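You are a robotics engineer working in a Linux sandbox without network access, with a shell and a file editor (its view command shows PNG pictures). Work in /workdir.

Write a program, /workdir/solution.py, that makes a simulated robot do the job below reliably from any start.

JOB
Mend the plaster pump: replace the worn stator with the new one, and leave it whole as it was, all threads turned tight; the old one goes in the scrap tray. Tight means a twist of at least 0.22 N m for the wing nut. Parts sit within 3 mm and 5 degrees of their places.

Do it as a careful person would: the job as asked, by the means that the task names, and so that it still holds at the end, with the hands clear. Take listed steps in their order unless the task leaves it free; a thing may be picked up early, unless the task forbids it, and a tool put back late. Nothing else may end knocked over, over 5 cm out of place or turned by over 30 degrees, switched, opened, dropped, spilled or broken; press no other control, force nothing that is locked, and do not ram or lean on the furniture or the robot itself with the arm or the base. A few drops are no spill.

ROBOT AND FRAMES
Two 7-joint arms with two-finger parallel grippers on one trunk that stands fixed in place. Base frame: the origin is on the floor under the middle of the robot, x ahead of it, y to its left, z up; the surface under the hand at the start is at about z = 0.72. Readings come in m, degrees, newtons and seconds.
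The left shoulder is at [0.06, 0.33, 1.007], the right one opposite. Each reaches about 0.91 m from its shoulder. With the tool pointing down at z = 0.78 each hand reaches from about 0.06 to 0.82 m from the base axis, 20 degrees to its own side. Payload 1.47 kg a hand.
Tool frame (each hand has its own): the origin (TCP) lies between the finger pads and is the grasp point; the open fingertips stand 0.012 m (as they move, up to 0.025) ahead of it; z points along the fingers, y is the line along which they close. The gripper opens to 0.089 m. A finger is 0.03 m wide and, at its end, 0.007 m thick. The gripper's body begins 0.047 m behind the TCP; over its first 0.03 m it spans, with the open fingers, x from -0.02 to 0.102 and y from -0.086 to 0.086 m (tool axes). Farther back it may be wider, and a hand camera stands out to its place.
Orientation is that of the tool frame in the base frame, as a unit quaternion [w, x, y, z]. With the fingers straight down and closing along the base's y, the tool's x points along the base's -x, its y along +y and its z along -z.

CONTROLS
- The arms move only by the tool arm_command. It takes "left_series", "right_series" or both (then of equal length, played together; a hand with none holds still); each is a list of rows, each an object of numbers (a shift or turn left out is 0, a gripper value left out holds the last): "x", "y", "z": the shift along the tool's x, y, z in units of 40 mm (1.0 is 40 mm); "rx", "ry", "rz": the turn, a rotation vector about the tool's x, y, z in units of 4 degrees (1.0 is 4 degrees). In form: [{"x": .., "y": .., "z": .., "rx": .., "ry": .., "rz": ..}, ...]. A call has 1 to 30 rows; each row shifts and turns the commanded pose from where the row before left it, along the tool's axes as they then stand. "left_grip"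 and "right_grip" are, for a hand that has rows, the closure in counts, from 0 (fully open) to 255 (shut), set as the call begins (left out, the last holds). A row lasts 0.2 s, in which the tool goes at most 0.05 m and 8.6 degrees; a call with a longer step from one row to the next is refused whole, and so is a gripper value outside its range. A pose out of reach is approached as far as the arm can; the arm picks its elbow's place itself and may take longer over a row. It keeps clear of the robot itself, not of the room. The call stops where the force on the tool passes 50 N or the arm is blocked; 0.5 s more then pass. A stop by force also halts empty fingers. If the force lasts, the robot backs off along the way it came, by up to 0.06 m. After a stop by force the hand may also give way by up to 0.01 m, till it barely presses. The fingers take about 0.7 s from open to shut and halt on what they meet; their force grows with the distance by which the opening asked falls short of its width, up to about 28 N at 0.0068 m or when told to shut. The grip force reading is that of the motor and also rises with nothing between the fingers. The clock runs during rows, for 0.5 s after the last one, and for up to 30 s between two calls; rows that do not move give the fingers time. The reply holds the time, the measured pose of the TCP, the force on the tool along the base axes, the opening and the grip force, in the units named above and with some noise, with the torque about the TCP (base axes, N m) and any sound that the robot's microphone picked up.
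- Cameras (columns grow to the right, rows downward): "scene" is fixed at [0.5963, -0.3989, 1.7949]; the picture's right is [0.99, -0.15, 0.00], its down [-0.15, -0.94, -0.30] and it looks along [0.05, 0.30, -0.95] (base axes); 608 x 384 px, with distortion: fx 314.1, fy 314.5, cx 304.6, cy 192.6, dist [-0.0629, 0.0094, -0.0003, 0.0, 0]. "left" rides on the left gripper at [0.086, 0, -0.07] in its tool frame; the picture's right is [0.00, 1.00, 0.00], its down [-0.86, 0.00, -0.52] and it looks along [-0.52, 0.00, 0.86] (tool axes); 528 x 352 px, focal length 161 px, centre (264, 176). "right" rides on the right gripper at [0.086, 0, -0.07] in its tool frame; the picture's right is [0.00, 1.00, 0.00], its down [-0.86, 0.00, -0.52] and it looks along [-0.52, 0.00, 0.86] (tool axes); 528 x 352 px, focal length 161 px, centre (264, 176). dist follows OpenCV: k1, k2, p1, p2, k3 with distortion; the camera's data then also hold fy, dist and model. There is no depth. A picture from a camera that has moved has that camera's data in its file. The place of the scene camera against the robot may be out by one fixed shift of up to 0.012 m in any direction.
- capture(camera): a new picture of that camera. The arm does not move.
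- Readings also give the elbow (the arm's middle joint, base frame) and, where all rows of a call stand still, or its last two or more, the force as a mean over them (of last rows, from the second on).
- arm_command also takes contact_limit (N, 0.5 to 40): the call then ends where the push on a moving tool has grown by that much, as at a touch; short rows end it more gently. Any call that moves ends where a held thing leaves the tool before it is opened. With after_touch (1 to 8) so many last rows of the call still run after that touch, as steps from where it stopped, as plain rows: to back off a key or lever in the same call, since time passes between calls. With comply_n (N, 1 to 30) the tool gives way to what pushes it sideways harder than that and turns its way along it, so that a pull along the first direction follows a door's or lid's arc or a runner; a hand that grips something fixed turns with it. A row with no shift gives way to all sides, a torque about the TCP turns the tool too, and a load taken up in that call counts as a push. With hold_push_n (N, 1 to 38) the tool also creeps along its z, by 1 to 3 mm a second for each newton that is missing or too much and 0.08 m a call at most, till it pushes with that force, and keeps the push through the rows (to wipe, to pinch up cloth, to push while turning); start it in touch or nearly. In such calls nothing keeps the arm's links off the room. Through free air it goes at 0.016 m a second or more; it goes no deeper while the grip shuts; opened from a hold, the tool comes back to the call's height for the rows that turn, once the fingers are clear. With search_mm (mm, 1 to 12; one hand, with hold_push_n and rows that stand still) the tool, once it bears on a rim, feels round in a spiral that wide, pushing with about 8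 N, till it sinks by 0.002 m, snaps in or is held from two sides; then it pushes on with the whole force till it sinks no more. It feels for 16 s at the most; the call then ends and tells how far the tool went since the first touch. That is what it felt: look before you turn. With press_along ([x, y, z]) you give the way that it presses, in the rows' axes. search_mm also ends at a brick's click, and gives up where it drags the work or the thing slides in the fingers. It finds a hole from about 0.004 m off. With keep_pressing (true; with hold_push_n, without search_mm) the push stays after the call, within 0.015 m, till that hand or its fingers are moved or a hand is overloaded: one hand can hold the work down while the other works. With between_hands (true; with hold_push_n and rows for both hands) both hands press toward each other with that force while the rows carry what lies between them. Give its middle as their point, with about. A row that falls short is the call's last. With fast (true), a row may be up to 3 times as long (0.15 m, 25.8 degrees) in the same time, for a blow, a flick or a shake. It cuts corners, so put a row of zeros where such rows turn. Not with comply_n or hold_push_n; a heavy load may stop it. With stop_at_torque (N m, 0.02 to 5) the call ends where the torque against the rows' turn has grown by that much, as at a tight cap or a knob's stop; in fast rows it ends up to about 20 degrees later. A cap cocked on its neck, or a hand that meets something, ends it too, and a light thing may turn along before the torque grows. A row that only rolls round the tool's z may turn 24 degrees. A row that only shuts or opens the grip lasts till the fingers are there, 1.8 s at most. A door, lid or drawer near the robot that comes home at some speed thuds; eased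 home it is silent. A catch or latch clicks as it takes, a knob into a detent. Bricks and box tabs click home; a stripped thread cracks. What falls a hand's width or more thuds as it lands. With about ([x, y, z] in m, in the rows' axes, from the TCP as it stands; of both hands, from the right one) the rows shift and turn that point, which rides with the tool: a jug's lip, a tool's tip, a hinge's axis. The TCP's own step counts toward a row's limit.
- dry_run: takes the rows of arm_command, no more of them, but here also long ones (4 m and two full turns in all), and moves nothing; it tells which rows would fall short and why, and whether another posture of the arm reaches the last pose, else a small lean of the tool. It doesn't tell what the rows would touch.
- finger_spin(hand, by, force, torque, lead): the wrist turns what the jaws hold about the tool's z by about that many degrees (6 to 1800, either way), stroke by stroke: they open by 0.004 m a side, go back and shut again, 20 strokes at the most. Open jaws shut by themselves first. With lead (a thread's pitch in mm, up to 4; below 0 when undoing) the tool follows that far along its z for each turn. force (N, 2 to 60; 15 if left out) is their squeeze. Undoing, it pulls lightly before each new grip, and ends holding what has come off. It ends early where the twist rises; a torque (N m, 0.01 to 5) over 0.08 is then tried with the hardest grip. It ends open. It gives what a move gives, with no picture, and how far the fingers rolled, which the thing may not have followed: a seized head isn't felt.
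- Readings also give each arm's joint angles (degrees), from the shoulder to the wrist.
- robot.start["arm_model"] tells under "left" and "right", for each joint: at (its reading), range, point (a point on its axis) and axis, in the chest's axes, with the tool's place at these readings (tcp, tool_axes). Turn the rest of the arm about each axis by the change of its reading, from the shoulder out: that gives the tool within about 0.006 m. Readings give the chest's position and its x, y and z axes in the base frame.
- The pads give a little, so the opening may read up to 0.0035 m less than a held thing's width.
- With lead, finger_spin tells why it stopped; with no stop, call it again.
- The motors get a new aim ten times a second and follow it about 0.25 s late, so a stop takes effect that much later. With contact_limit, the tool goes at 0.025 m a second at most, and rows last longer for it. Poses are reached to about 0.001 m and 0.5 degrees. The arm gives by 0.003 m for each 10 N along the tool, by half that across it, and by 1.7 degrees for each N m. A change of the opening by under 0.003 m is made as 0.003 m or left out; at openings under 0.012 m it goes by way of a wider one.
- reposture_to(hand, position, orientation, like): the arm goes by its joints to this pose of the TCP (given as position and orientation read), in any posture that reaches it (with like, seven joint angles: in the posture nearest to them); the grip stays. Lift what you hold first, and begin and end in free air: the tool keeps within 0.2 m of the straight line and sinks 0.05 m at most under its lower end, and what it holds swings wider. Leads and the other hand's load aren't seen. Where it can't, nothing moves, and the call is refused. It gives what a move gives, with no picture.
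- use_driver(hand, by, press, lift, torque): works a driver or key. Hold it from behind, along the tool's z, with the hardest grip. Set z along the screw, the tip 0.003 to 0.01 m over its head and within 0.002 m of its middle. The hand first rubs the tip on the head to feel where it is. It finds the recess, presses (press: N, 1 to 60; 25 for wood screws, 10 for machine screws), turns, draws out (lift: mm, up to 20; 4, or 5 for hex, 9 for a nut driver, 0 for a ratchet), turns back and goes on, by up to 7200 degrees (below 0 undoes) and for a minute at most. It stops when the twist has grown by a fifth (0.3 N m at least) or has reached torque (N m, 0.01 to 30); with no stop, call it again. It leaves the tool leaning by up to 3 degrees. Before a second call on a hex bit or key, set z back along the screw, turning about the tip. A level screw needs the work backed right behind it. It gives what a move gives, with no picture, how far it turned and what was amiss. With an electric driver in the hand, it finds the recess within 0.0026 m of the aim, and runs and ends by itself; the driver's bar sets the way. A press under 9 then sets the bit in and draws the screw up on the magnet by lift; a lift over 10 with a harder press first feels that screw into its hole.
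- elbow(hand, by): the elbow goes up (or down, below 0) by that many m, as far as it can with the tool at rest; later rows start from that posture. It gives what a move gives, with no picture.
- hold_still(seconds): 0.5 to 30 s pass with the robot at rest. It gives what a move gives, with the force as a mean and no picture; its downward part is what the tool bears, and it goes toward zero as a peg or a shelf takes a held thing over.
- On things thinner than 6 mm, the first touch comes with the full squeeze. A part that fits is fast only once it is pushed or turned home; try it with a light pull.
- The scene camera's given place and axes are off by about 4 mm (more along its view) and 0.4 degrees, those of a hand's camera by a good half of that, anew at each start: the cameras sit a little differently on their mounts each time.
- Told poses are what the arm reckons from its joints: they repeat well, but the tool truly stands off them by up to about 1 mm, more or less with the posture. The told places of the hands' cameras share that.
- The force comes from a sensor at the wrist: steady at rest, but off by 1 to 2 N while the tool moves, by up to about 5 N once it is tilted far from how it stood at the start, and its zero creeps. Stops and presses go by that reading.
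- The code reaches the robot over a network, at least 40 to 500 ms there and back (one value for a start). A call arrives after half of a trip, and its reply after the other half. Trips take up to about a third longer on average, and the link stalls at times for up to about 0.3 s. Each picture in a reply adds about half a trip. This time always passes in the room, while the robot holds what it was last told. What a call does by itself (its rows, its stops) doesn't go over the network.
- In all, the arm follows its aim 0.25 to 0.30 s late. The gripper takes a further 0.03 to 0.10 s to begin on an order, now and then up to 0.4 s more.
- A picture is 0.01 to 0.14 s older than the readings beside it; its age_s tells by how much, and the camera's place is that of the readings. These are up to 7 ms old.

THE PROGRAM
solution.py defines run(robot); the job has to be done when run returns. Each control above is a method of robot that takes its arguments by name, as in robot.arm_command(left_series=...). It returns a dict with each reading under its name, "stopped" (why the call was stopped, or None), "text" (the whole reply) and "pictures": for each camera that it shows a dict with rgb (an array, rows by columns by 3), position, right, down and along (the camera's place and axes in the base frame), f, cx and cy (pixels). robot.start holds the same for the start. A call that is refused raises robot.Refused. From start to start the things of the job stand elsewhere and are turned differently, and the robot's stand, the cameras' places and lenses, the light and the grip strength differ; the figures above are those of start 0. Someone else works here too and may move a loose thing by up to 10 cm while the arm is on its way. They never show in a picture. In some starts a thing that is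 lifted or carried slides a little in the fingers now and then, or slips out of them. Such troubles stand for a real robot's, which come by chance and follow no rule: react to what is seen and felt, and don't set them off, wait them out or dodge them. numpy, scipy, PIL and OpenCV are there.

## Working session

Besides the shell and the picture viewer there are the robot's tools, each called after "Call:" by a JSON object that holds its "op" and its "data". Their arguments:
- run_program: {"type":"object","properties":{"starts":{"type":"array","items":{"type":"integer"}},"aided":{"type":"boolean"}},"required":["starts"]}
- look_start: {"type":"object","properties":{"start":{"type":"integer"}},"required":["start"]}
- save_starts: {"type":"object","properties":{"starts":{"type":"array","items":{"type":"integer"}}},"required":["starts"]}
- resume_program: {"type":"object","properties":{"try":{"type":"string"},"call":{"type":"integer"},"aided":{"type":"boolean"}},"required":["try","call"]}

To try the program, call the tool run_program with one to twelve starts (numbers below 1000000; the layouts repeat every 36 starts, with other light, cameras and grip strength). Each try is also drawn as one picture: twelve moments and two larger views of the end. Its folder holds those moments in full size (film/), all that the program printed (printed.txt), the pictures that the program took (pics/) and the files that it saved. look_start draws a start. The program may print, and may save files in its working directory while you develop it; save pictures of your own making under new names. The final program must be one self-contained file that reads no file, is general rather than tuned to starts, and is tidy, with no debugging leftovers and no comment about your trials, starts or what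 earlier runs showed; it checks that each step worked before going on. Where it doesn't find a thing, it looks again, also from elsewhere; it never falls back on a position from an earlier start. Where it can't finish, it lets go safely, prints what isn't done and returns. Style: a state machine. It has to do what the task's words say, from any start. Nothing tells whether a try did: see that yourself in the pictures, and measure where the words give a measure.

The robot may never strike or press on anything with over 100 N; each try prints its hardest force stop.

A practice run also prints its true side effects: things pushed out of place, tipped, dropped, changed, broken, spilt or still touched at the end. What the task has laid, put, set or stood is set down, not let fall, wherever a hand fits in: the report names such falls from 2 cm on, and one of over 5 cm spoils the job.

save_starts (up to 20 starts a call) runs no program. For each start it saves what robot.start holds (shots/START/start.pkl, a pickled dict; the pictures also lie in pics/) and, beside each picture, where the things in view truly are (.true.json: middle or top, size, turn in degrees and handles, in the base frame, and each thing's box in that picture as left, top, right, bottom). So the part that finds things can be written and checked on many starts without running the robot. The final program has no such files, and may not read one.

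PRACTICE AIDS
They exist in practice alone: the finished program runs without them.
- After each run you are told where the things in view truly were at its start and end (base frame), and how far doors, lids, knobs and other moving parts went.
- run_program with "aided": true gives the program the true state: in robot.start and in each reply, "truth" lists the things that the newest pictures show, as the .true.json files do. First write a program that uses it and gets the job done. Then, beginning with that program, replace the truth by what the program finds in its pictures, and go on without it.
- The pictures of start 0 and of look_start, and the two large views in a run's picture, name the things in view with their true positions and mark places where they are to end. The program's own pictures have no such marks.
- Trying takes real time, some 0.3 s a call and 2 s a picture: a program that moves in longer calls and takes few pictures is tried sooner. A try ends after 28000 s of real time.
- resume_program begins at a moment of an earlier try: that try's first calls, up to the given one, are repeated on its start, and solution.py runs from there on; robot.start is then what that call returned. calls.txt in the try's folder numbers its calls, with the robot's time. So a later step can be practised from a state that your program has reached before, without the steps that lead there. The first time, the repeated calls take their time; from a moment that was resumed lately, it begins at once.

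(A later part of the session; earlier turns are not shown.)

View /workdir/pics/m0.png

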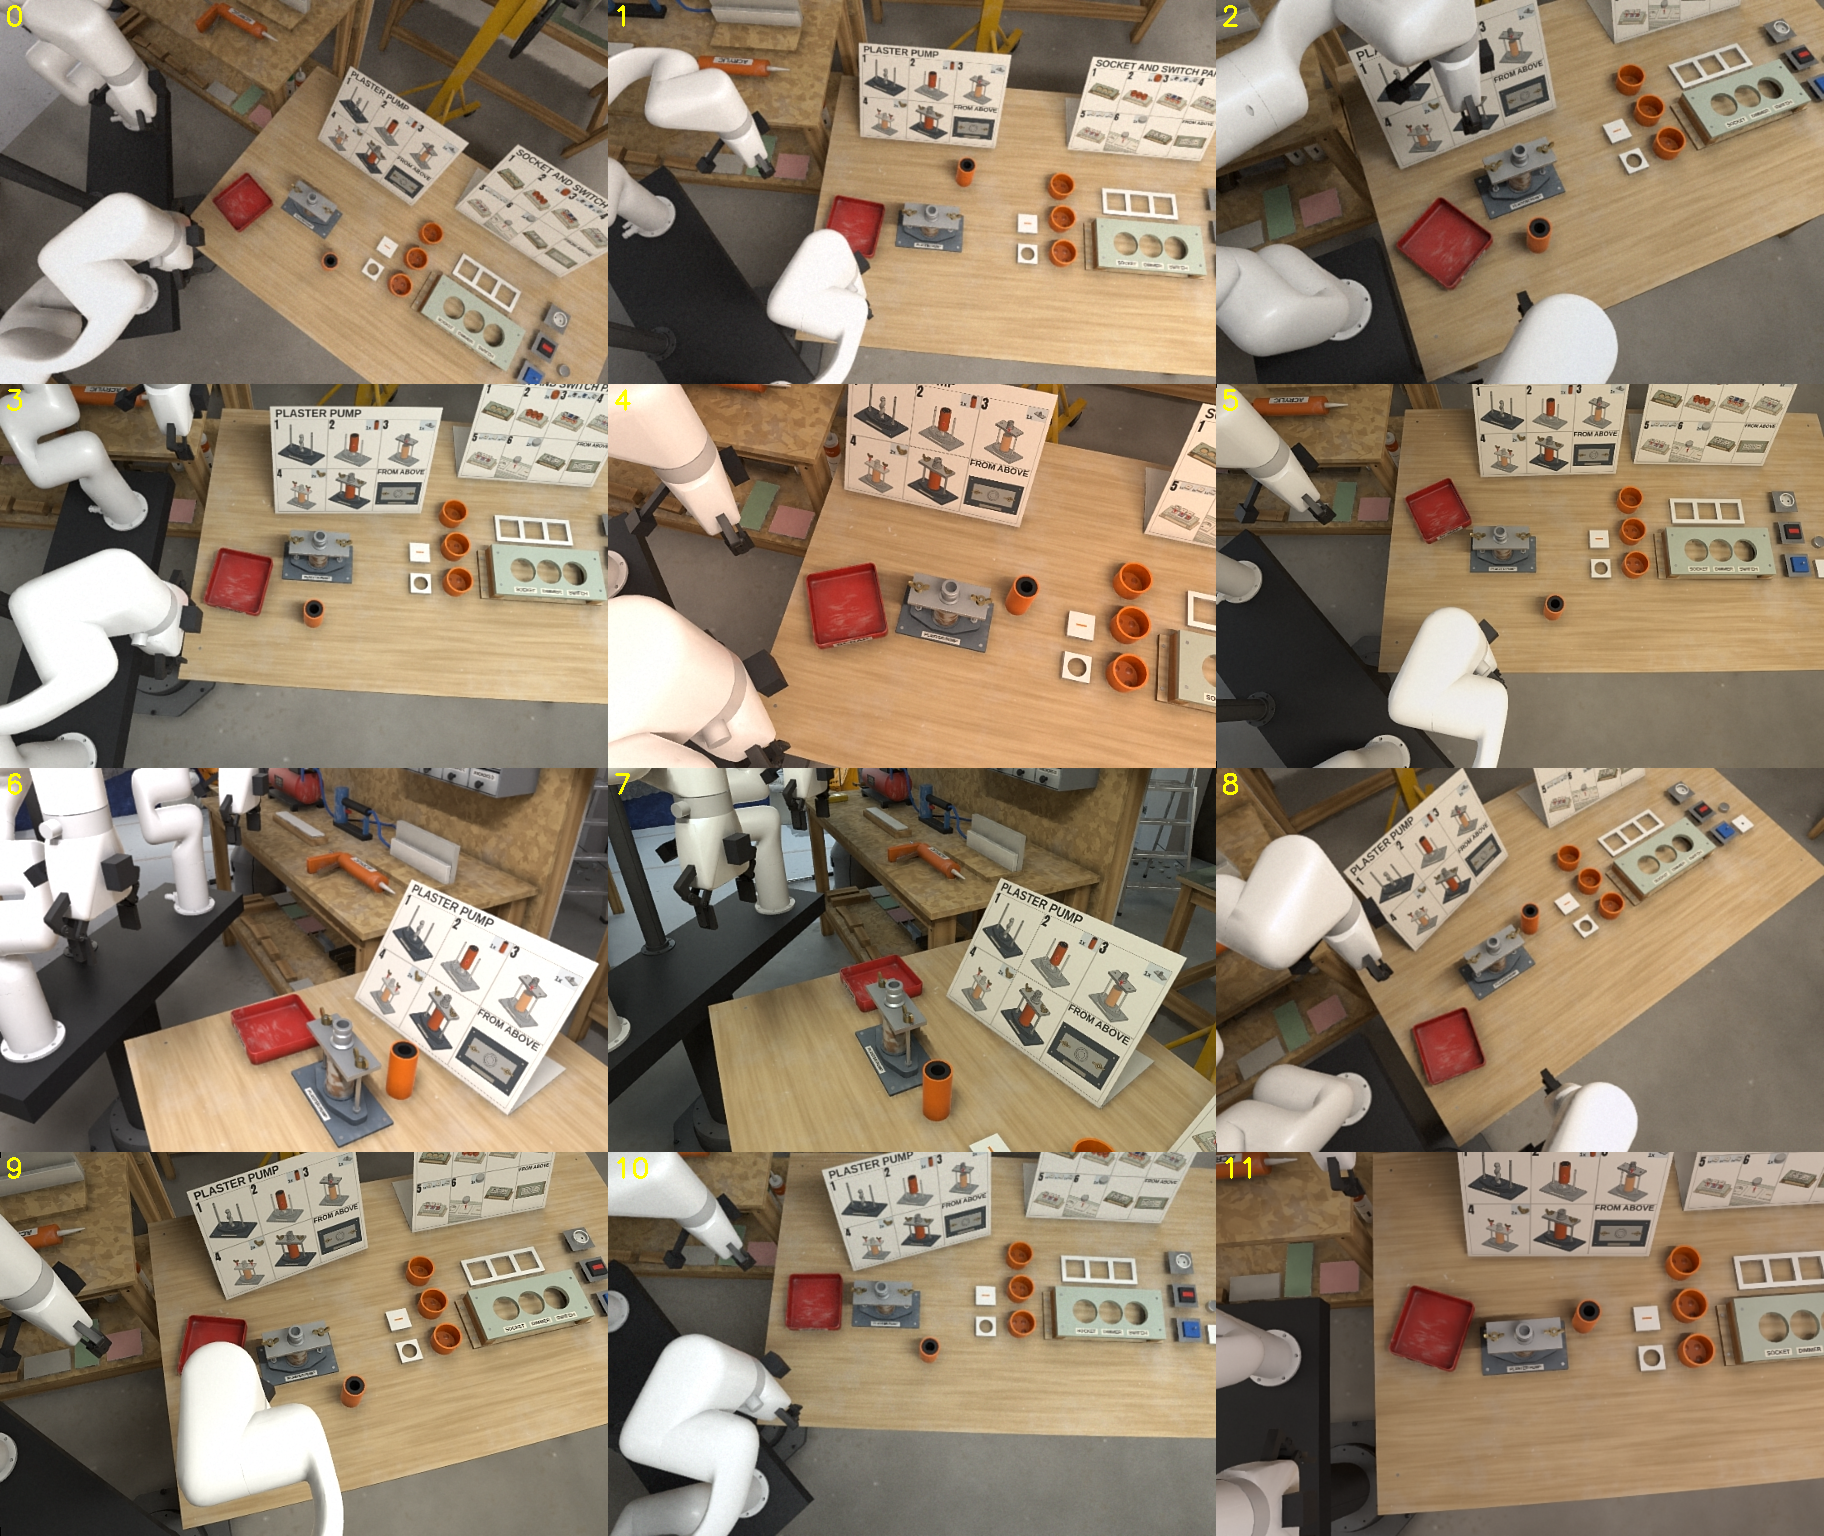

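View /workdir/pics/z.png

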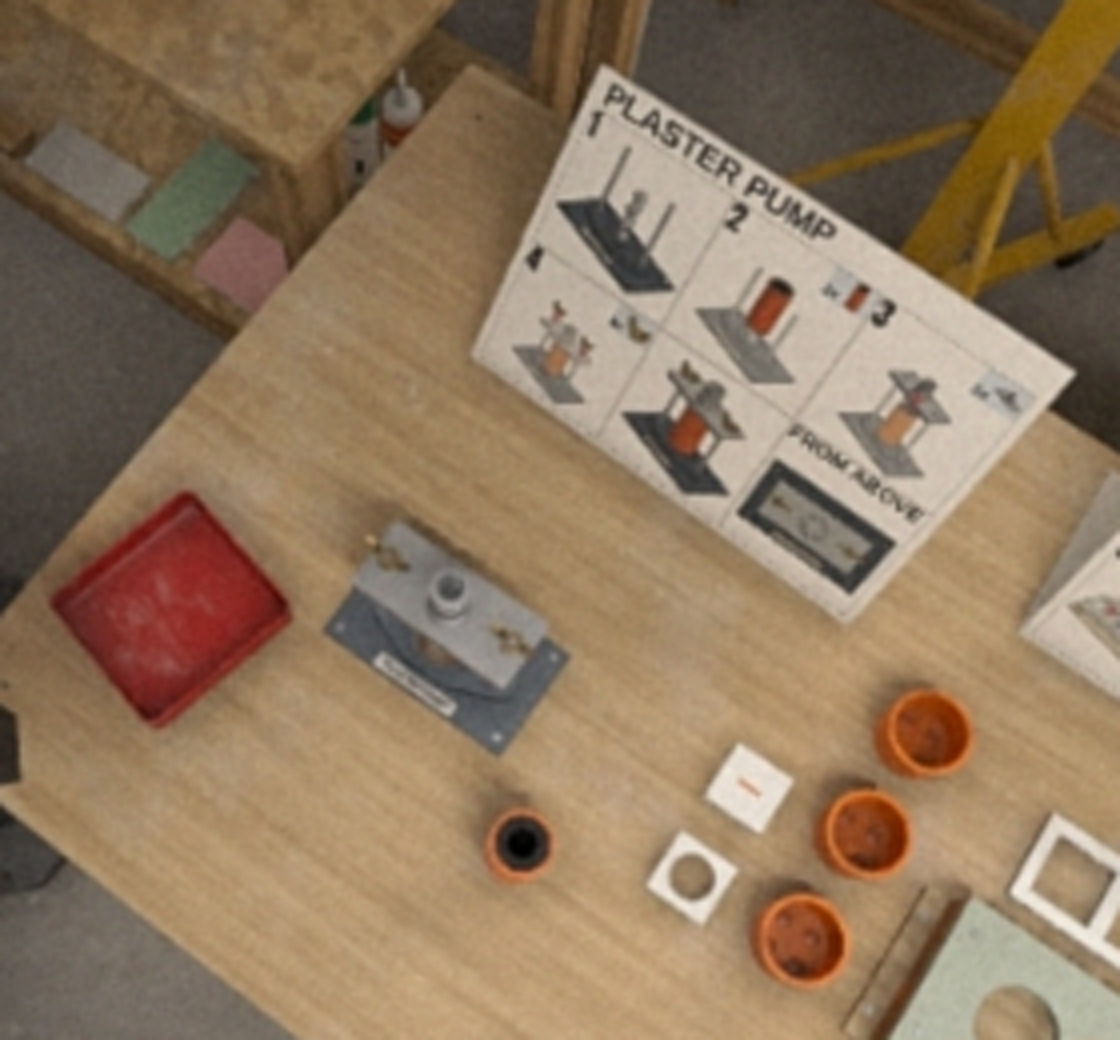

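```bash
cd /workdir; python3 -c "
import json,pickle,numpy as np
for s in range(36):
    d=pickle.load(open(f'shots/{s}/start.pkl','rb'))
    T={}
    for c in ['scene','left','right']:
        for t in json.load(open(f'shots/{s}/pics/000_{c}.true.json'))['things']:
            T[t['name']]=t
    f=T['outlet flange']; c=np.array(f['centre'][:2]); a=np.radians(f['yaw']); R=np.array([[np.cos(a),np.sin(a)],[-np.sin(a),np.cos(a)]])
    def loc(n):
        if n not in T: return None
        t=T[n]; p=np.array(t.get('centre',t.get('top'))[:2]); return [round(float(v),3) for v in list(p)+list(R@(p-c))]+[t['yaw']-f['yaw']]
    print(s,f['centre'],f['yaw'],'nut',T['wing nut']['yaw'],'new',loc('new stator'),'tray',loc('worm scrap'),'leaf',loc('pump leaflet'), [k for k in T if k not in ('outlet flange','wing nut','new stator','worm scrap','pump leaflet','scrap tray','worn stator')])
"
```

```text
0 [0.658, -0.141, 0.869] -45.0 nut -45.0 new [0.683, -0.327, 0.149, -0.114, -83.0] tray [0.427, -0.076, -0.209, -0.117, -13.0] leaf None []
1 [0.658, -0.212, 0.869] -45.0 nut -45.0 new [0.843, -0.153, 0.089, 0.173, 197.0] tray [0.496, -0.067, -0.217, -0.012, -6.0] leaf None []
2 [0.515, 0.465, 0.869] 0.0 nut 0.0 new [0.501, 0.32, -0.014, -0.145, 125.0] tray [0.309, 0.39, -0.206, -0.075, 30.0] leaf [0.47, 0.717, -0.045, 0.252, 3.0] []
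3 [0.615, 0.215, 0.869] 0.0 nut 0.0 new [0.611, 0.058, -0.004, -0.157, 16.0] tray [0.409, 0.141, -0.206, -0.074, -9.0] leaf None []
4 [0.658, -0.141, 0.869] -45.0 nut -45.0 new [0.805, -0.195, 0.142, 0.066, -21.0] tray [0.494, -0.013, -0.206, -0.025, 25.0] leaf None []
5 [0.658, -0.141, 0.869] -45.0 nut -45.0 new [0.637, -0.359, 0.139, -0.169, 170.0] tray [0.615, 0.089, -0.193, 0.132, 27.0] leaf None []
6 [0.693, -0.247, 0.869] -45.0 nut -45.0 new [0.793, -0.192, 0.032, 0.11, 23.0] tray [0.518, -0.12, -0.214, -0.034, -2.0] leaf None []
7 [0.658, -0.141, 0.869] -45.0 nut -45.0 new [0.775, -0.245, 0.156, 0.009, 101.0] tray [0.539, 0.061, -0.227, 0.059, 2.0] leaf None []
8 [0.565, 0.415, 0.869] 0.0 nut 0.0 new [0.712, 0.465, 0.147, 0.05, -153.0] tray [0.342, 0.299, -0.223, -0.116, -13.0] leaf None []
9 [0.658, -0.141, 0.869] -45.0 nut -45.0 new [0.644, -0.305, 0.106, -0.126, -14.0] tray [0.567, 0.05, -0.199, 0.071, -19.0] leaf None []
10 [0.658, -0.212, 0.869] -45.0 nut -45.0 new [0.655, -0.388, 0.122, -0.127, -1.0] tray [0.522, -0.064, -0.201, 0.008, 2.0] leaf None []
11 [0.615, 0.315, 0.869] 0.0 nut 0.0 new [0.753, 0.363, 0.138, 0.048, 8.0] tray [0.417, 0.371, -0.198, 0.056, -21.0] leaf None []
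12 [0.658, -0.141, 0.869] -45.0 nut -45.0 new [0.729, -0.296, 0.16, -0.059, 150.0] tray [0.523, -0.006, -0.191, -0.0, -8.0] leaf None []
13 [0.658, -0.141, 0.869] -45.0 nut -45.0 new [0.785, -0.295, 0.199, -0.019, -18.0] tray [0.482, -0.04, -0.196, -0.053, -1.0] leaf None []
14 [0.565, 0.415, 0.869] 0.0 nut 0.0 new [0.7, 0.457, 0.135, 0.042, 108.0] tray [0.374, 0.348, -0.191, -0.067, 16.0] leaf [0.62, 0.686, 0.055, 0.271, 14.0] []
15 [0.565, 0.415, 0.869] 0.0 nut 0.0 new [0.724, 0.404, 0.159, -0.011, 77.0] tray [0.375, 0.338, -0.19, -0.077, -2.0] leaf [0.506, 0.709, -0.059, 0.294, 20.0] []
16 [0.658, -0.212, 0.869] -45.0 nut -45.0 new [0.785, -0.323, 0.168, 0.011, 14.0] tray [0.566, -0.028, -0.195, 0.065, -11.0] leaf None []
17 [0.658, -0.212, 0.869] -45.0 nut -45.0 new [0.749, -0.405, 0.201, -0.072, -83.0] tray [0.451, -0.168, -0.177, -0.115, -29.0] leaf None []
18 [0.615, 0.265, 0.869] 0.0 nut 0.0 new [0.693, 0.398, 0.078, 0.133, 23.0] tray [0.398, 0.183, -0.217, -0.082, -8.0] leaf [0.546, 0.56, -0.069, 0.295, -1.0] []
19 [0.658, -0.141, 0.869] -45.0 nut -45.0 new [0.797, -0.113, 0.078, 0.118, 3.0] tray [0.495, -0.001, -0.214, -0.016, 1.0] leaf None []
20 [0.658, -0.141, 0.869] -45.0 nut -45.0 new [0.627, -0.291, 0.084, -0.128, 56.0] tray [0.465, -0.025, -0.218, -0.054, 7.0] leaf None []
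21 [0.615, 0.265, 0.869] 0.0 nut 0.0 new [0.686, 0.382, 0.071, 0.117, -123.0] tray [0.411, 0.155, -0.204, -0.11, 29.0] leaf [0.598, 0.664, -0.017, 0.399, 1.0] []
22 [0.515, 0.465, 0.869] 0.0 nut 0.0 new [0.566, 0.336, 0.051, -0.129, -59.0] tray [0.327, 0.542, -0.188, 0.077, -11.0] leaf None []
23 [0.665, 0.365, 0.869] 0.0 nut 0.0 new [0.667, 0.23, 0.002, -0.135, -130.0] tray [0.452, 0.355, -0.213, -0.01, -19.0] leaf None []
24 [0.515, 0.465, 0.869] 0.0 nut 0.0 new [0.539, 0.359, 0.024, -0.106, 114.0] tray [0.275, 0.469, -0.24, 0.004, -3.0] leaf [0.574, 0.739, 0.059, 0.274, 17.0] []
25 [0.658, -0.141, 0.869] -45.0 nut -45.0 new [0.785, -0.08, 0.047, 0.133, 43.0] tray [0.598, 0.067, -0.19, 0.105, -12.0] leaf None []
26 [0.615, 0.215, 0.869] 0.0 nut 0.0 new [0.655, 0.031, 0.04, -0.184, 135.0] tray [0.392, 0.251, -0.223, 0.036, -5.0] leaf [0.661, 0.568, 0.046, 0.353, -5.0] []
27 [0.565, 0.365, 0.869] 0.0 nut 0.0 new [0.492, 0.459, -0.073, 0.094, -74.0] tray [0.351, 0.344, -0.214, -0.021, -8.0] leaf None []
28 [0.658, -0.141, 0.869] -45.0 nut -45.0 new [0.75, -0.298, 0.176, -0.046, 72.0] tray [0.497, -0.027, -0.194, -0.033, 4.0] leaf None []
29 [0.658, -0.141, 0.869] -45.0 nut -45.0 new [0.59, -0.265, 0.04, -0.136, 175.0] tray [0.441, -0.071, -0.203, -0.104, 5.0] leaf None []
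30 [0.658, -0.141, 0.869] -45.0 nut -45.0 new [0.713, -0.001, -0.06, 0.138, 97.0] tray [0.478, 0.001, -0.228, -0.027, -5.0] leaf None []
31 [0.615, 0.215, 0.869] 0.0 nut 0.0 new [0.768, 0.107, 0.153, -0.108, -67.0] tray [0.408, 0.228, -0.207, 0.013, 7.0] leaf None []
32 [0.615, 0.415, 0.869] 0.0 nut 0.0 new [0.652, 0.305, 0.037, -0.11, 162.0] tray [0.376, 0.454, -0.239, 0.039, -2.0] leaf None []
33 [0.658, -0.141, 0.869] -45.0 nut -45.0 new [0.547, -0.189, -0.045, -0.112, -96.0] tray [0.51, 0.029, -0.225, 0.016, 7.0] leaf None []
34 [0.658, -0.212, 0.869] -45.0 nut -45.0 new [0.741, -0.07, -0.042, 0.159, 178.0] tray [0.436, -0.12, -0.222, -0.092, 16.0] leaf None []
35 [0.658, -0.141, 0.869] -45.0 nut -45.0 new [0.568, -0.217, -0.01, -0.117, -108.0] tray [0.429, -0.036, -0.236, -0.088, 1.0] leaf None []
```

View /workdir/pics/m1.png

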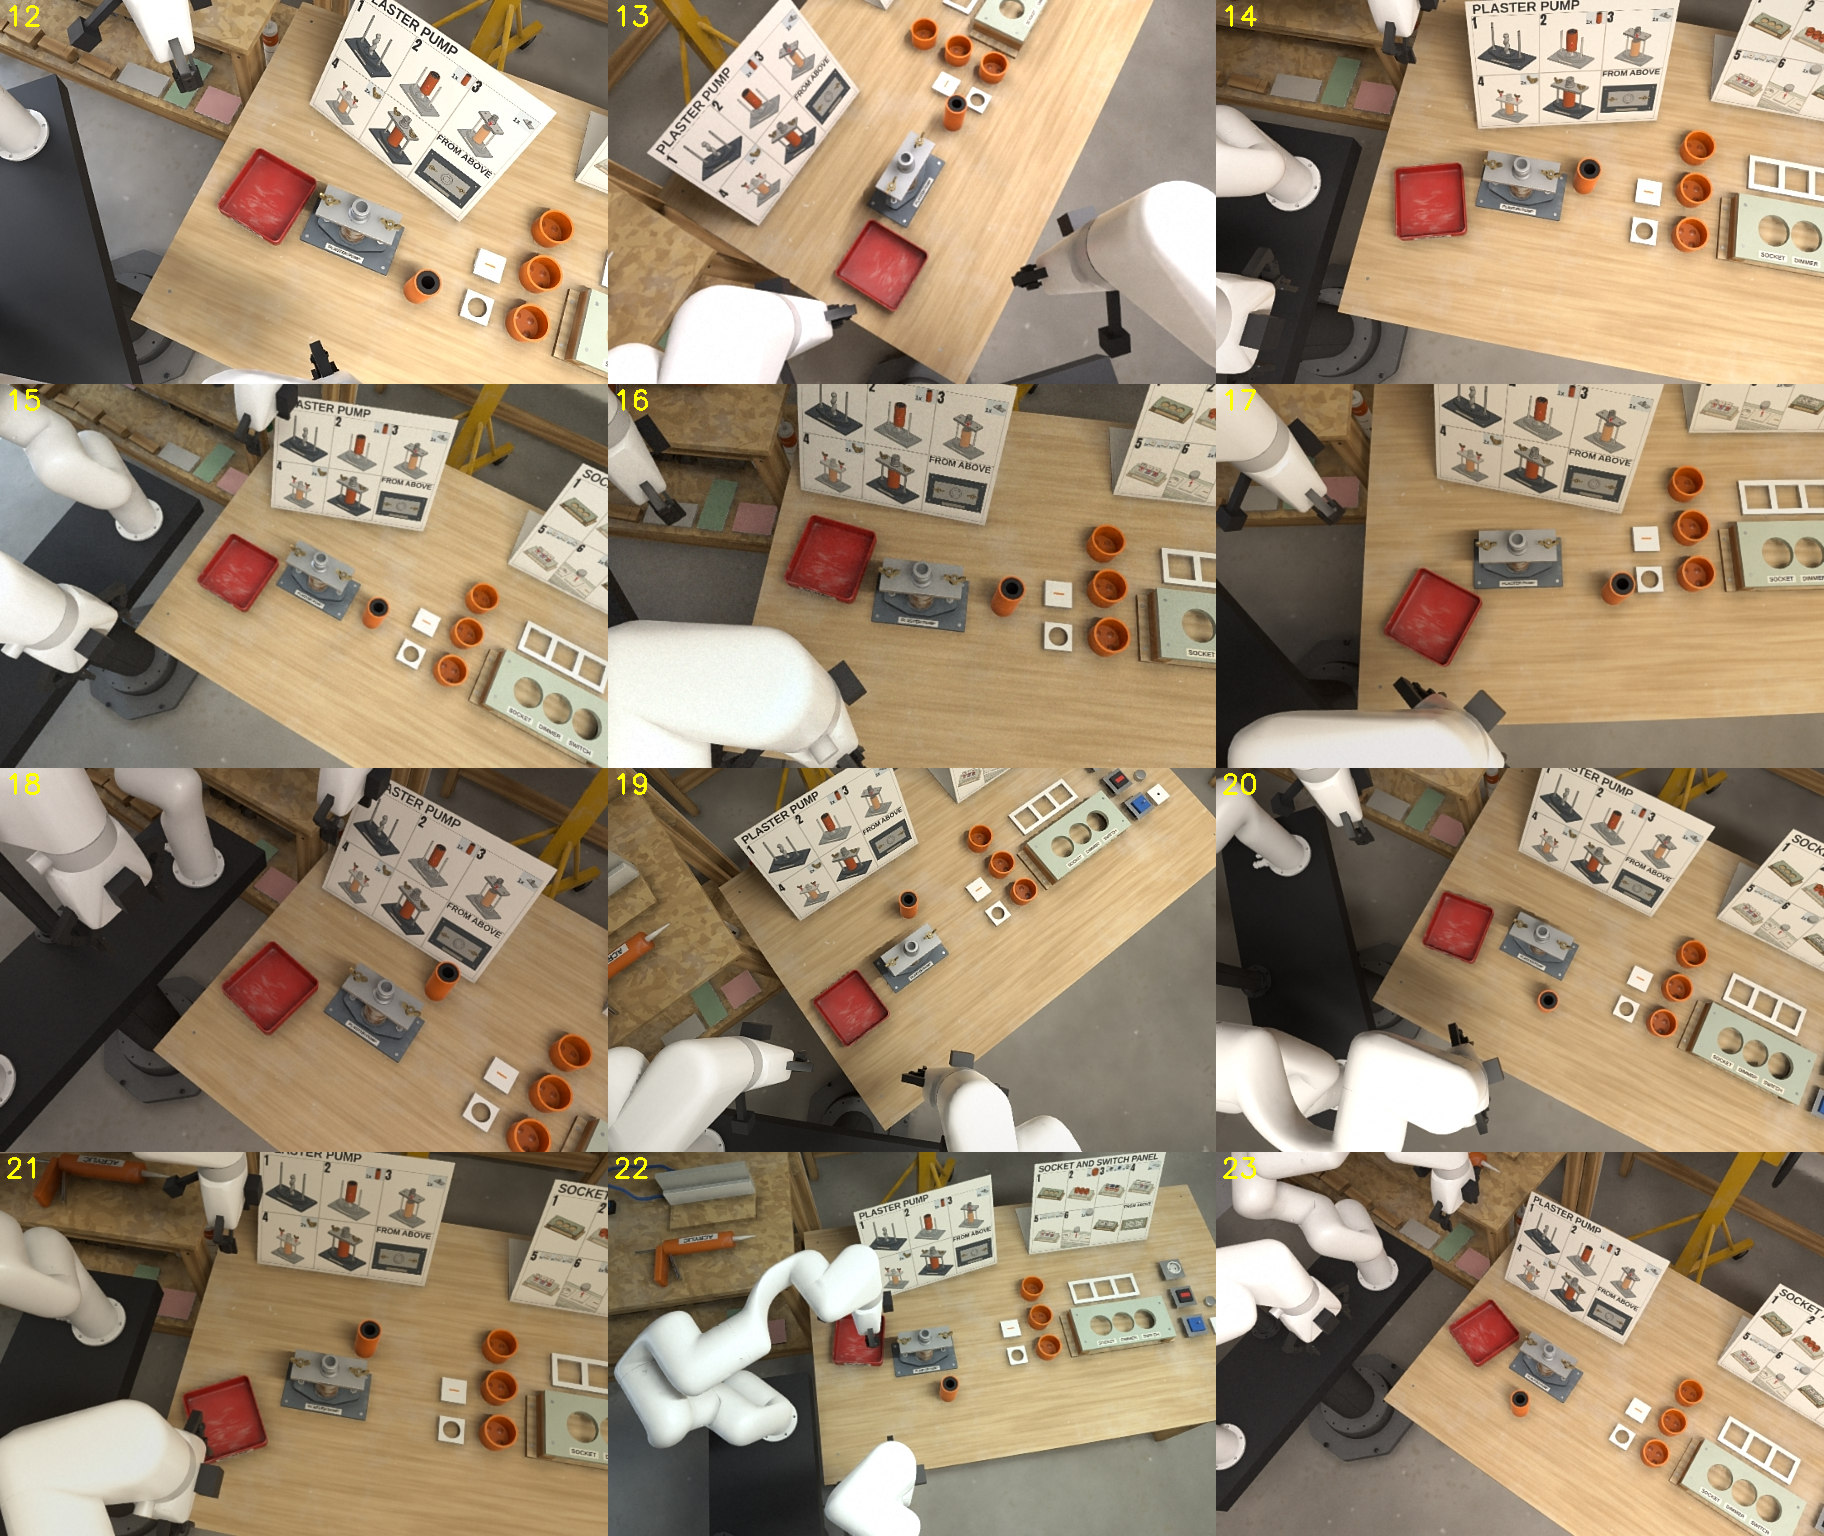

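View /workdir/pics/m2.png

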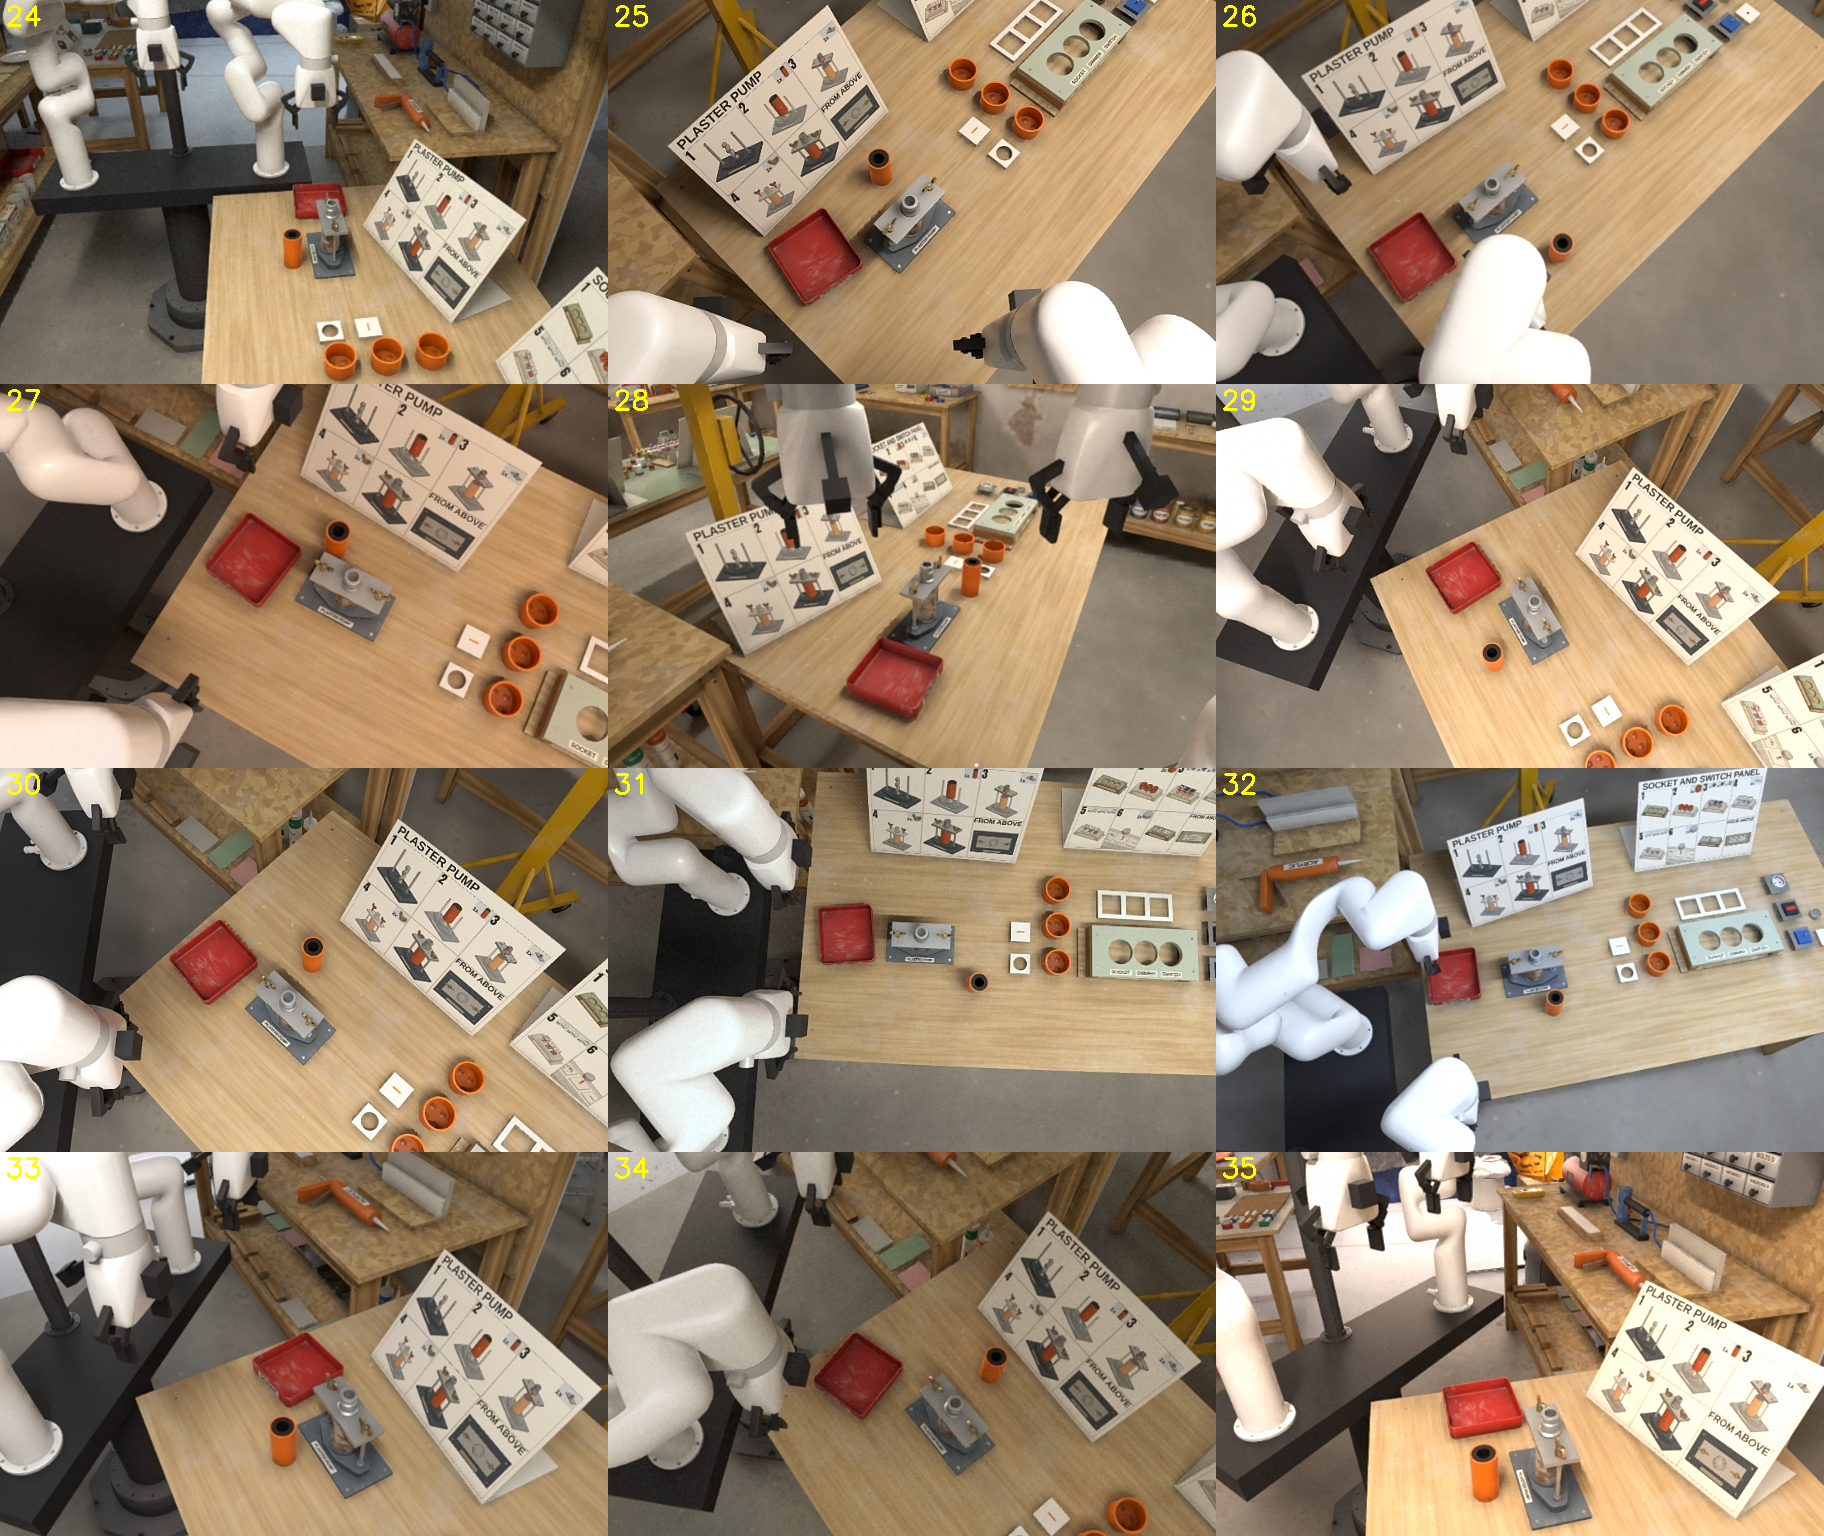

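```bash
mkdir -p /workdir/dev && cd /workdir && cat > dev/lib.py <<'EOF'
import numpy as np, pickle, math
from scipy.spatial.transform import Rotation as Rot
def qR(q): return Rot.from_quat([q[1],q[2],q[3],q[0]]).as_matrix()
def Rq(R):
    x,y,z,w=Rot.from_matrix(R).as_quat(); return [w,x,y,z]
def Rz(d): return Rot.from_euler('z',d,degrees=True).as_matrix()
DOWN=np.diag([-1.,1,-1])
def down(yaw,pitch=0): return Rz(yaw)@DOWN@Rot.from_euler('y',pitch,degrees=True).as_matrix()
class Arm:
    def __init__(s,robot,hand):
        s.r=robot; s.h=hand; s.last=robot.start; s.n=0
        s.sync()
    def sync(s):
        s.cp=s.p.copy(); s.cR=s.R.copy()
    @property
    def p(s): return np.array(s.last[s.h+'_position'])
    @property
    def R(s): return qR(s.last[s.h+'_orientation'])
    @property
    def F(s): return np.array(s.last[s.h+'_ft_force'])
    def show(s,tag=''):
        L=s.last; h=s.h
        yaw=math.degrees(math.atan2(-s.R[1,0],-s.R[0,0]))
        print(tag,'t',L['clock'],'p',L[h+'_position'],'yaw %.1f'%yaw,'F',L[h+'_ft_force'],'T',L[h+'_torque'],'open',L[h+'_opening'],'gf',L[h+'_gripper_force'],'J',L[h+'_joint angles'],'stop',L['stopped'],list(L.get('pictures',{})))
        extra=[l for l in L['text'].split('\n') if not l.startswith(('clock','left_','right_','chest'))]
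        if extra: print('    ',extra)
    def rows(s,p,R,step=0.045,ang=8.0):
        d=np.array(p)-s.cp; rv=Rot.from_matrix(s.cR.T@R).as_rotvec()
        n=max(1,int(np.ceil(max(np.linalg.norm(d)/step,np.degrees(np.linalg.norm(rv))/ang))))
        out=[];Rc=s.cR
        for i in range(n):
            t=Rc.T@d/n/0.04; w=np.degrees(rv)/n/4
            out.append(dict(x=t[0],y=t[1],z=t[2],rx=w[0],ry=w[1],rz=w[2]))
            Rc=Rc@Rot.from_rotvec(rv/n).as_matrix()
        return [{k:float(v) for k,v in r.items()} for r in out]
    def cmd(s,rows,grip=None,**kw):
        a={s.h+'_series':rows}
        if grip is not None: a[s.h+'_grip']=int(grip)
        s.last=s.r.arm_command(**a,**kw); return s.last
    def move(s,p,R=None,step=0.045,ang=8.0,grip=None,still=0,**kw):
        R=s.cR if R is None else R
        rows=s.rows(p,R,step,ang)+[{}]*still
        for i in range(0,len(rows),30):
            s.cmd(rows[i:i+30],grip,**kw)
            if s.last['stopped']: break
        if s.last['stopped']: s.sync()
        else: s.cp=np.array(p,float); s.cR=R
        return s.last
    def grip(s,g,n=1): return s.cmd([{'x':0}]*n,g)
    def snap(s,name,cam=None):
        r=s.r.capture(camera=cam or s.h)
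        pickle.dump(r,open(name+'.pkl','wb')); return r
def truth(r,name):
    return [t for t in r['truth'] if t['name']==name]
EOF
cat > solution.py <<'EOF'
import sys; sys.path.insert(0,'/workdir/dev')
from lib import *
import os
def run(robot):
    print(os.getcwd(), [m for m in dir(robot) if not m.startswith('_')])
    print(robot.start['truth'])
    a=Arm(robot,'right')
    c=np.array([0.658,-0.141,0.])
    a.move(c+[0,0,1.05],down(0)); a.show('above')
    print(a.last['text']); print(a.last.keys())
    r=a.snap('v0'); print(r['text'], r.keys())
    a.move(c+[0,0,0.93],down(45)); a.show(); a.snap('v1')
    a.move(c+[0,0,0.93],down(-45)); a.show(); a.snap('v2')
    a.move(c+[0.041,-0.041,0.905],down(-45)); a.show(); a.snap('v3')
    a.move(c+[0.041,-0.041,0.93],down(45)); a.show()
    a.move(c+[0.041,-0.041,0.90],down(45)); a.show(); a.snap('v4')
    a.move(c+[-0.04,-0.04,0.93],down(45)); a.show()
    a.move(c+[-0.06,-0.06,0.83],down(45)); a.show(); a.snap('v5')
EOF
```

```text
(no output)
```

Call:
{"op": "run_program", "data": {"starts": [0], "aided": true}}

```text
start 0: the program ran to its end; ended at 19 s after 14 calls; force stops 0; side effects: none; picture: runs/003_start0/film.png
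truly, at the start (base frame, m): new stator middle [0.683, -0.327, 0.77], turned -128.0 degrees; outlet flange middle [0.658, -0.141, 0.869], turned -45.0 degrees; wing nut middle [0.617, -0.1, 0.867], turned -45.0 degrees; wing nut middle [0.699, -0.182, 0.867], turned -45.0 degrees; worn stator middle [0.658, -0.141, 0.796], turned -45.0 degrees; worm scrap top [0.427, -0.076, 0.724], turned -58.0 degrees
truly, at the end (base frame, m): new stator middle [0.683, -0.327, 0.77], turned -128.0 degrees; outlet flange middle [0.657, -0.141, 0.869], turned -45.0 degrees; wing nut middle [0.617, -0.1, 0.867], turned -45.0 degrees; wing nut middle [0.699, -0.182, 0.867], turned -45.0 degrees; worn stator middle [0.658, -0.141, 0.796], turned -45.0 degrees; worm scrap top [0.427, -0.076, 0.724], turned -58.0 degrees; scrap tray middle [0.427, -0.076, 0.737], turned -58.0 degrees; socket cover middle [0.824, -0.371, 0.727], turned -45.0 degrees; switch rocker middle [0.888, -0.307, 0.727], turned -45.0 degrees; wall box middle [0.895, -0.435, 0.743], turned -45.0 degrees; pump leaflet middle [0.939, 0.038, 0.853], turned -48.0 degrees; wall box middle [0.967, -0.362, 0.743], turned -45.0 degrees
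 a turn about the tool's z of: [320.0, -30.0]
chest position: [0.0001, 0.0, 1.0069]
chest axes: [[1.0, 0.0001, 0.0], [-0.0001, 1.0, 0.0001], [0.0, -0.0001, 1.0]]
dict_keys(['stopped', 'text', 'clock', 'left_position', 'left_orientation', 'left_ft_force', 'left_torque', 'left_opening', 'left_gripper_force', 'left_joint angles', 'left_elbow', 'right_position', 'right_orientation', 'right_ft_force', 'right_torque', 'right_opening', 'right_gripper_force', 'right_joint angles', 'right_elbow', "right joints allow a turn about the tool's z of", 'chest position', 'chest axes', 'truth', 'pictures'])
taken dict_keys(['stopped', 'text', 'taken', 'truth', 'pictures'])
 t 5.5 p [0.6571, -0.1413, 0.9296] yaw 45.0 F [0.5, 0.4, 0.2] T [-0.06, 0.07, 0.0] open 0.0888 gf 0.2 J [154.5, -74.8, -82.2, 72.9, -77.3, 101.7, -175.2] stop None []
     ["right joints allow a turn about the tool's z of: [360.0, 0.0]"]
 t 9.7 p [0.6577, -0.1403, 0.93] yaw -44.9 F [0.6, 0.4, 0.2] T [-0.06, 0.09, 0.0] open 0.0888 gf 0.0 J [154.6, -70.6, -87.5, 72.6, -72.1, 98.1, -86.3] stop None []
     ["right joints allow a turn about the tool's z of: [270.0, -90.0]"]
 t 11.1 p [0.6984, -0.1812, 0.9051] yaw -44.8 F [0.4, 0.8, -0.1] T [-0.1, 0.06, 0.0] open 0.0888 gf 0.1 J [156.1, -73.1, -90.8, 63.9, -74.3, 96.9, -94.3] stop None []
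     ["right joints allow a turn about the tool's z of: [270.0, -80.0]"]
 t 14.5 p [0.6983, -0.182, 0.9272] yaw 36.6 F [0.3, 0.6, 0.2] T [-0.09, 0.04, 0.0] open 0.0888 gf 0.1 J [157.7, -78.4, -78.6, 61.6, -84.8, 105.4, -175.4] stop None []
     ['right hand out of reach, approached as far as the arm can: row 12 (row 12: joint 7 at its end (1 is at the shoulder); short by 0.002 m and 8.0 degrees)', "right joints allow a turn about the tool's z of: [350.0, 0.0]"]
 t 15.4 p [0.6968, -0.1786, 0.905] yaw 36.7 F [-2.6, 2.2, 10.7] T [0.38, 0.46, -0.04] open 0.0899 gf 1.7 J [156.4, -80.4, -79.5, 64.3, -84.9, 103.3, -174.5] stop None []
     ["right joints allow a turn about the tool's z of: [350.0, 0.0]"]
 t 16.9 p [0.6184, -0.1692, 0.9267] yaw 36.4 F [0.8, 0.0, -0.5] T [-0.01, 0.11, -0.01] open 0.0888 gf 0.1 J [144.8, -80.8, -74.2, 87.6, -81.3, 105.8, -161.6] stop None []
     ["right joints allow a turn about the tool's z of: [360.0, -10.0]"]
 t 18.2 p [0.5949, -0.1851, 0.8278] yaw 36.6 F [-0.2, 0.0, 0.1] T [0.01, -0.03, 0.0] open 0.0888 gf 0.0 J [136.5, -89.4, -80.9, 100.9, -87.6, 98.7, -158.9] stop None []
     ["right joints allow a turn about the tool's z of: [330.0, -10.0]"]
```

```bash
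cd /workdir; ls -R runs/003_start0 | head -50; cut -c1-600 runs/003_start0/printed.txt | head -30; cat runs/003_start0/calls.txt | cut -c1-200
```

```text
runs/003_start0:
calls.txt
film
film.png
pics
printed.txt
solution.py
v0.pkl
v1.pkl
v2.pkl
v3.pkl
v4.pkl
v5.pkl

runs/003_start0/film:
00_0s.png
01_0s.png
02_5s.png
03_5s.png
04_5s.png
05_11s.png
06_11s.png
07_17s.png
08_17s.png
09_17s.png
10_19s.png
11_19s.png

runs/003_start0/pics:
000_left.json
000_left.png
000_right.json
000_right.png
000_scene.json
000_scene.png
002_right.json
002_right.png
005_right.json
005_right.png
007_right.json
007_right.png
010_right.json
010_right.png
013_right.json
013_right.png
017_right.json
017_right.png
/workdir/runs/003_start0 ['Refused', 'start']
[{'name': 'new stator', 'centre': [0.683, -0.327, 0.77], 'size': [0.05, 0.05, 0.1], 'yaw': -128.0, 'tilt': 0, 'foot_top_z': [0.72, 0.82]}, {'name': 'outlet flange', 'centre': [0.658, -0.141, 0.869], 'size': [0.146, 0.062, 0.054], 'yaw': -45.0, 'tilt': 0, 'foot_top_z': [0.842, 0.896]}, {'name': 'wing nut', 'centre': [0.617, -0.1, 0.867], 'size': [0.039, 0.017, 0.023], 'yaw': -45.0, 'tilt': 0, 'foot_top_z': [0.856, 0.879]}, {'name': 'wing nut', 'centre': [0.699, -0.182, 0.867], 'size': [0.039, 0.017, 0.023], 'yaw': -45.0, 'tilt': 0, 'foot_top_z': [0.856, 0.879]}, {'name': 'worn stator', 'centre'
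above t 3.1 p [0.6574, -0.1422, 1.05] yaw -0.0 F [0.5, 0.0, 0.3] T [-0.02, 0.06, 0.0] open 0.0888 gf 0.0 J [168.3, -46.4, -117.5, 53.7, -40.5, 98.0, -145.5] stop None []
     ["right joints allow a turn about the tool's z of: [320.0, -30.0]"]
clock: 3.1
left_position: [0.3173, 0.044, 1.1597]
left_orientation: [0.001, 0.0, 1.0, 0.0]
left_ft_force: [0.0, -0.3, -0.1]
left_torque: [0.03, 0.0, -0.01]
left_opening: 0.0888
left_gripper_force: 0.0
left_joint angles: [42.3, -15.5, 4.6, 101.2, 1.2, 94.2, -133.2]
left_elbow: [0.0359, 0.3459, 1.3032]
right_position: [0.6574, -0.1422, 1.05]
right_orientation: [-0.001, 0.0, 1.0, -0.001]
right_ft_force: [0.5, 0.0, 0.3]
right_torque: [-0.02, 0.06, 0.0]
right_opening: 0.0888
right_gripper_force: 0.0
right_joint angles: [168.3, -46.4, -117.5, 53.7, -40.5, 98.0, -145.5]
right_elbow: [0.2939, -0.3311, 1.1911]
right joints allow a turn about the tool's z of: [320.0, -30.0]
chest position: [0.0001, 0.0, 1.0069]
chest axes: [[1.0, 0.0001, 0.0], [-0.0001, 1.0, 0.0001], [0.0, -0.0001, 1.0]]
dict_keys(['stopped', 'text', 'clock', 'left_position', 'left_orientation', 'left_ft_force', 'left_torque', 'left_opening', 'left_gripper_force', 'left_joint angles', 'left_elbow', 'right_position', 'right_orientation', 'right_ft_force', 'right_torque', 'right_opening', 'right_gripper_force', 'right_joint angles', 'right_elbow', "right joints allow a turn about the tool's z of", 'chest position', 'chest axes', 'truth', 'pictures'])
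taken dict_keys(['stopped', 'text', 'taken', 'truth', 'pictures'])
 t 5.5 p [0.6571, -0.1413, 0.9296] yaw 45.0 F [0.5, 0.4, 0.2] T [-0.06, 0.07, 0.0] open 0.0888 gf 0.2 J [154.5, -74.8, -82.2, 72.9, -77.3, 101.7, -175.2] stop None []
     ["right joints allow a turn about the tool's z of: [360.0, 0.0]"]
 t 9.7 p [0.6577, -0.1403, 0.93] yaw -44.9 F [0.6, 0.4, 0.2] T [-0.06, 0.09, 0.0] open 0.0888 gf 0.0 J [154.6, -70.6, -87.5, 72.6, -72.1, 98.1, -86.3] stop None []
     ["right joints allow a turn about the tool's z of: [270.0, -90.0]"]
1 3.1 s arm_command
2 3.3 s capture
3 5.5 s arm_command
4 5.7 s capture
5 9.7 s arm_command
6 9.9 s capture
7 11.1 s arm_command
8 11.3 s capture
9 14.5 s arm_command
10 15.4 s arm_command
11 15.7 s capture
12 16.9 s arm_command
13 18.2 s arm_command
14 18.4 s capture
```

```bash
cd /workdir; cat > dev/mont.py <<'EOF'
import sys,cv2,numpy as np,pickle
out,cols,sc=sys.argv[1],int(sys.argv[2]),float(sys.argv[3])
ims=[]
for f in sys.argv[4:]:
    if f.endswith('.pkl'):
        im=list(pickle.load(open(f,'rb'))['pictures'].values())[0]['rgb'][:,:,::-1].copy()
    else: im=cv2.imread(f)
    im=cv2.resize(im,None,fx=sc,fy=sc,interpolation=cv2.INTER_CUBIC if sc>1 else cv2.INTER_AREA)
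    cv2.putText(im,f.split('/')[-1][:-4],(4,16),0,0.55,(0,255,255),1)
    ims.append(im)
h=max(i.shape[0] for i in ims); w=max(i.shape[1] for i in ims)
ims=[cv2.copyMakeBorder(i,0,h-i.shape[0],0,w-i.shape[1],0) for i in ims]
while len(ims)%cols: ims.append(np.zeros_like(ims[0]))
cv2.imwrite(out,np.vstack([np.hstack(ims[i:i+cols]) for i in range(0,len(ims),cols)]))
EOF
python3 dev/mont.py pics/z.png 2 1.8 runs/003_start0/v?.pkl
```

```text
(no output)
```

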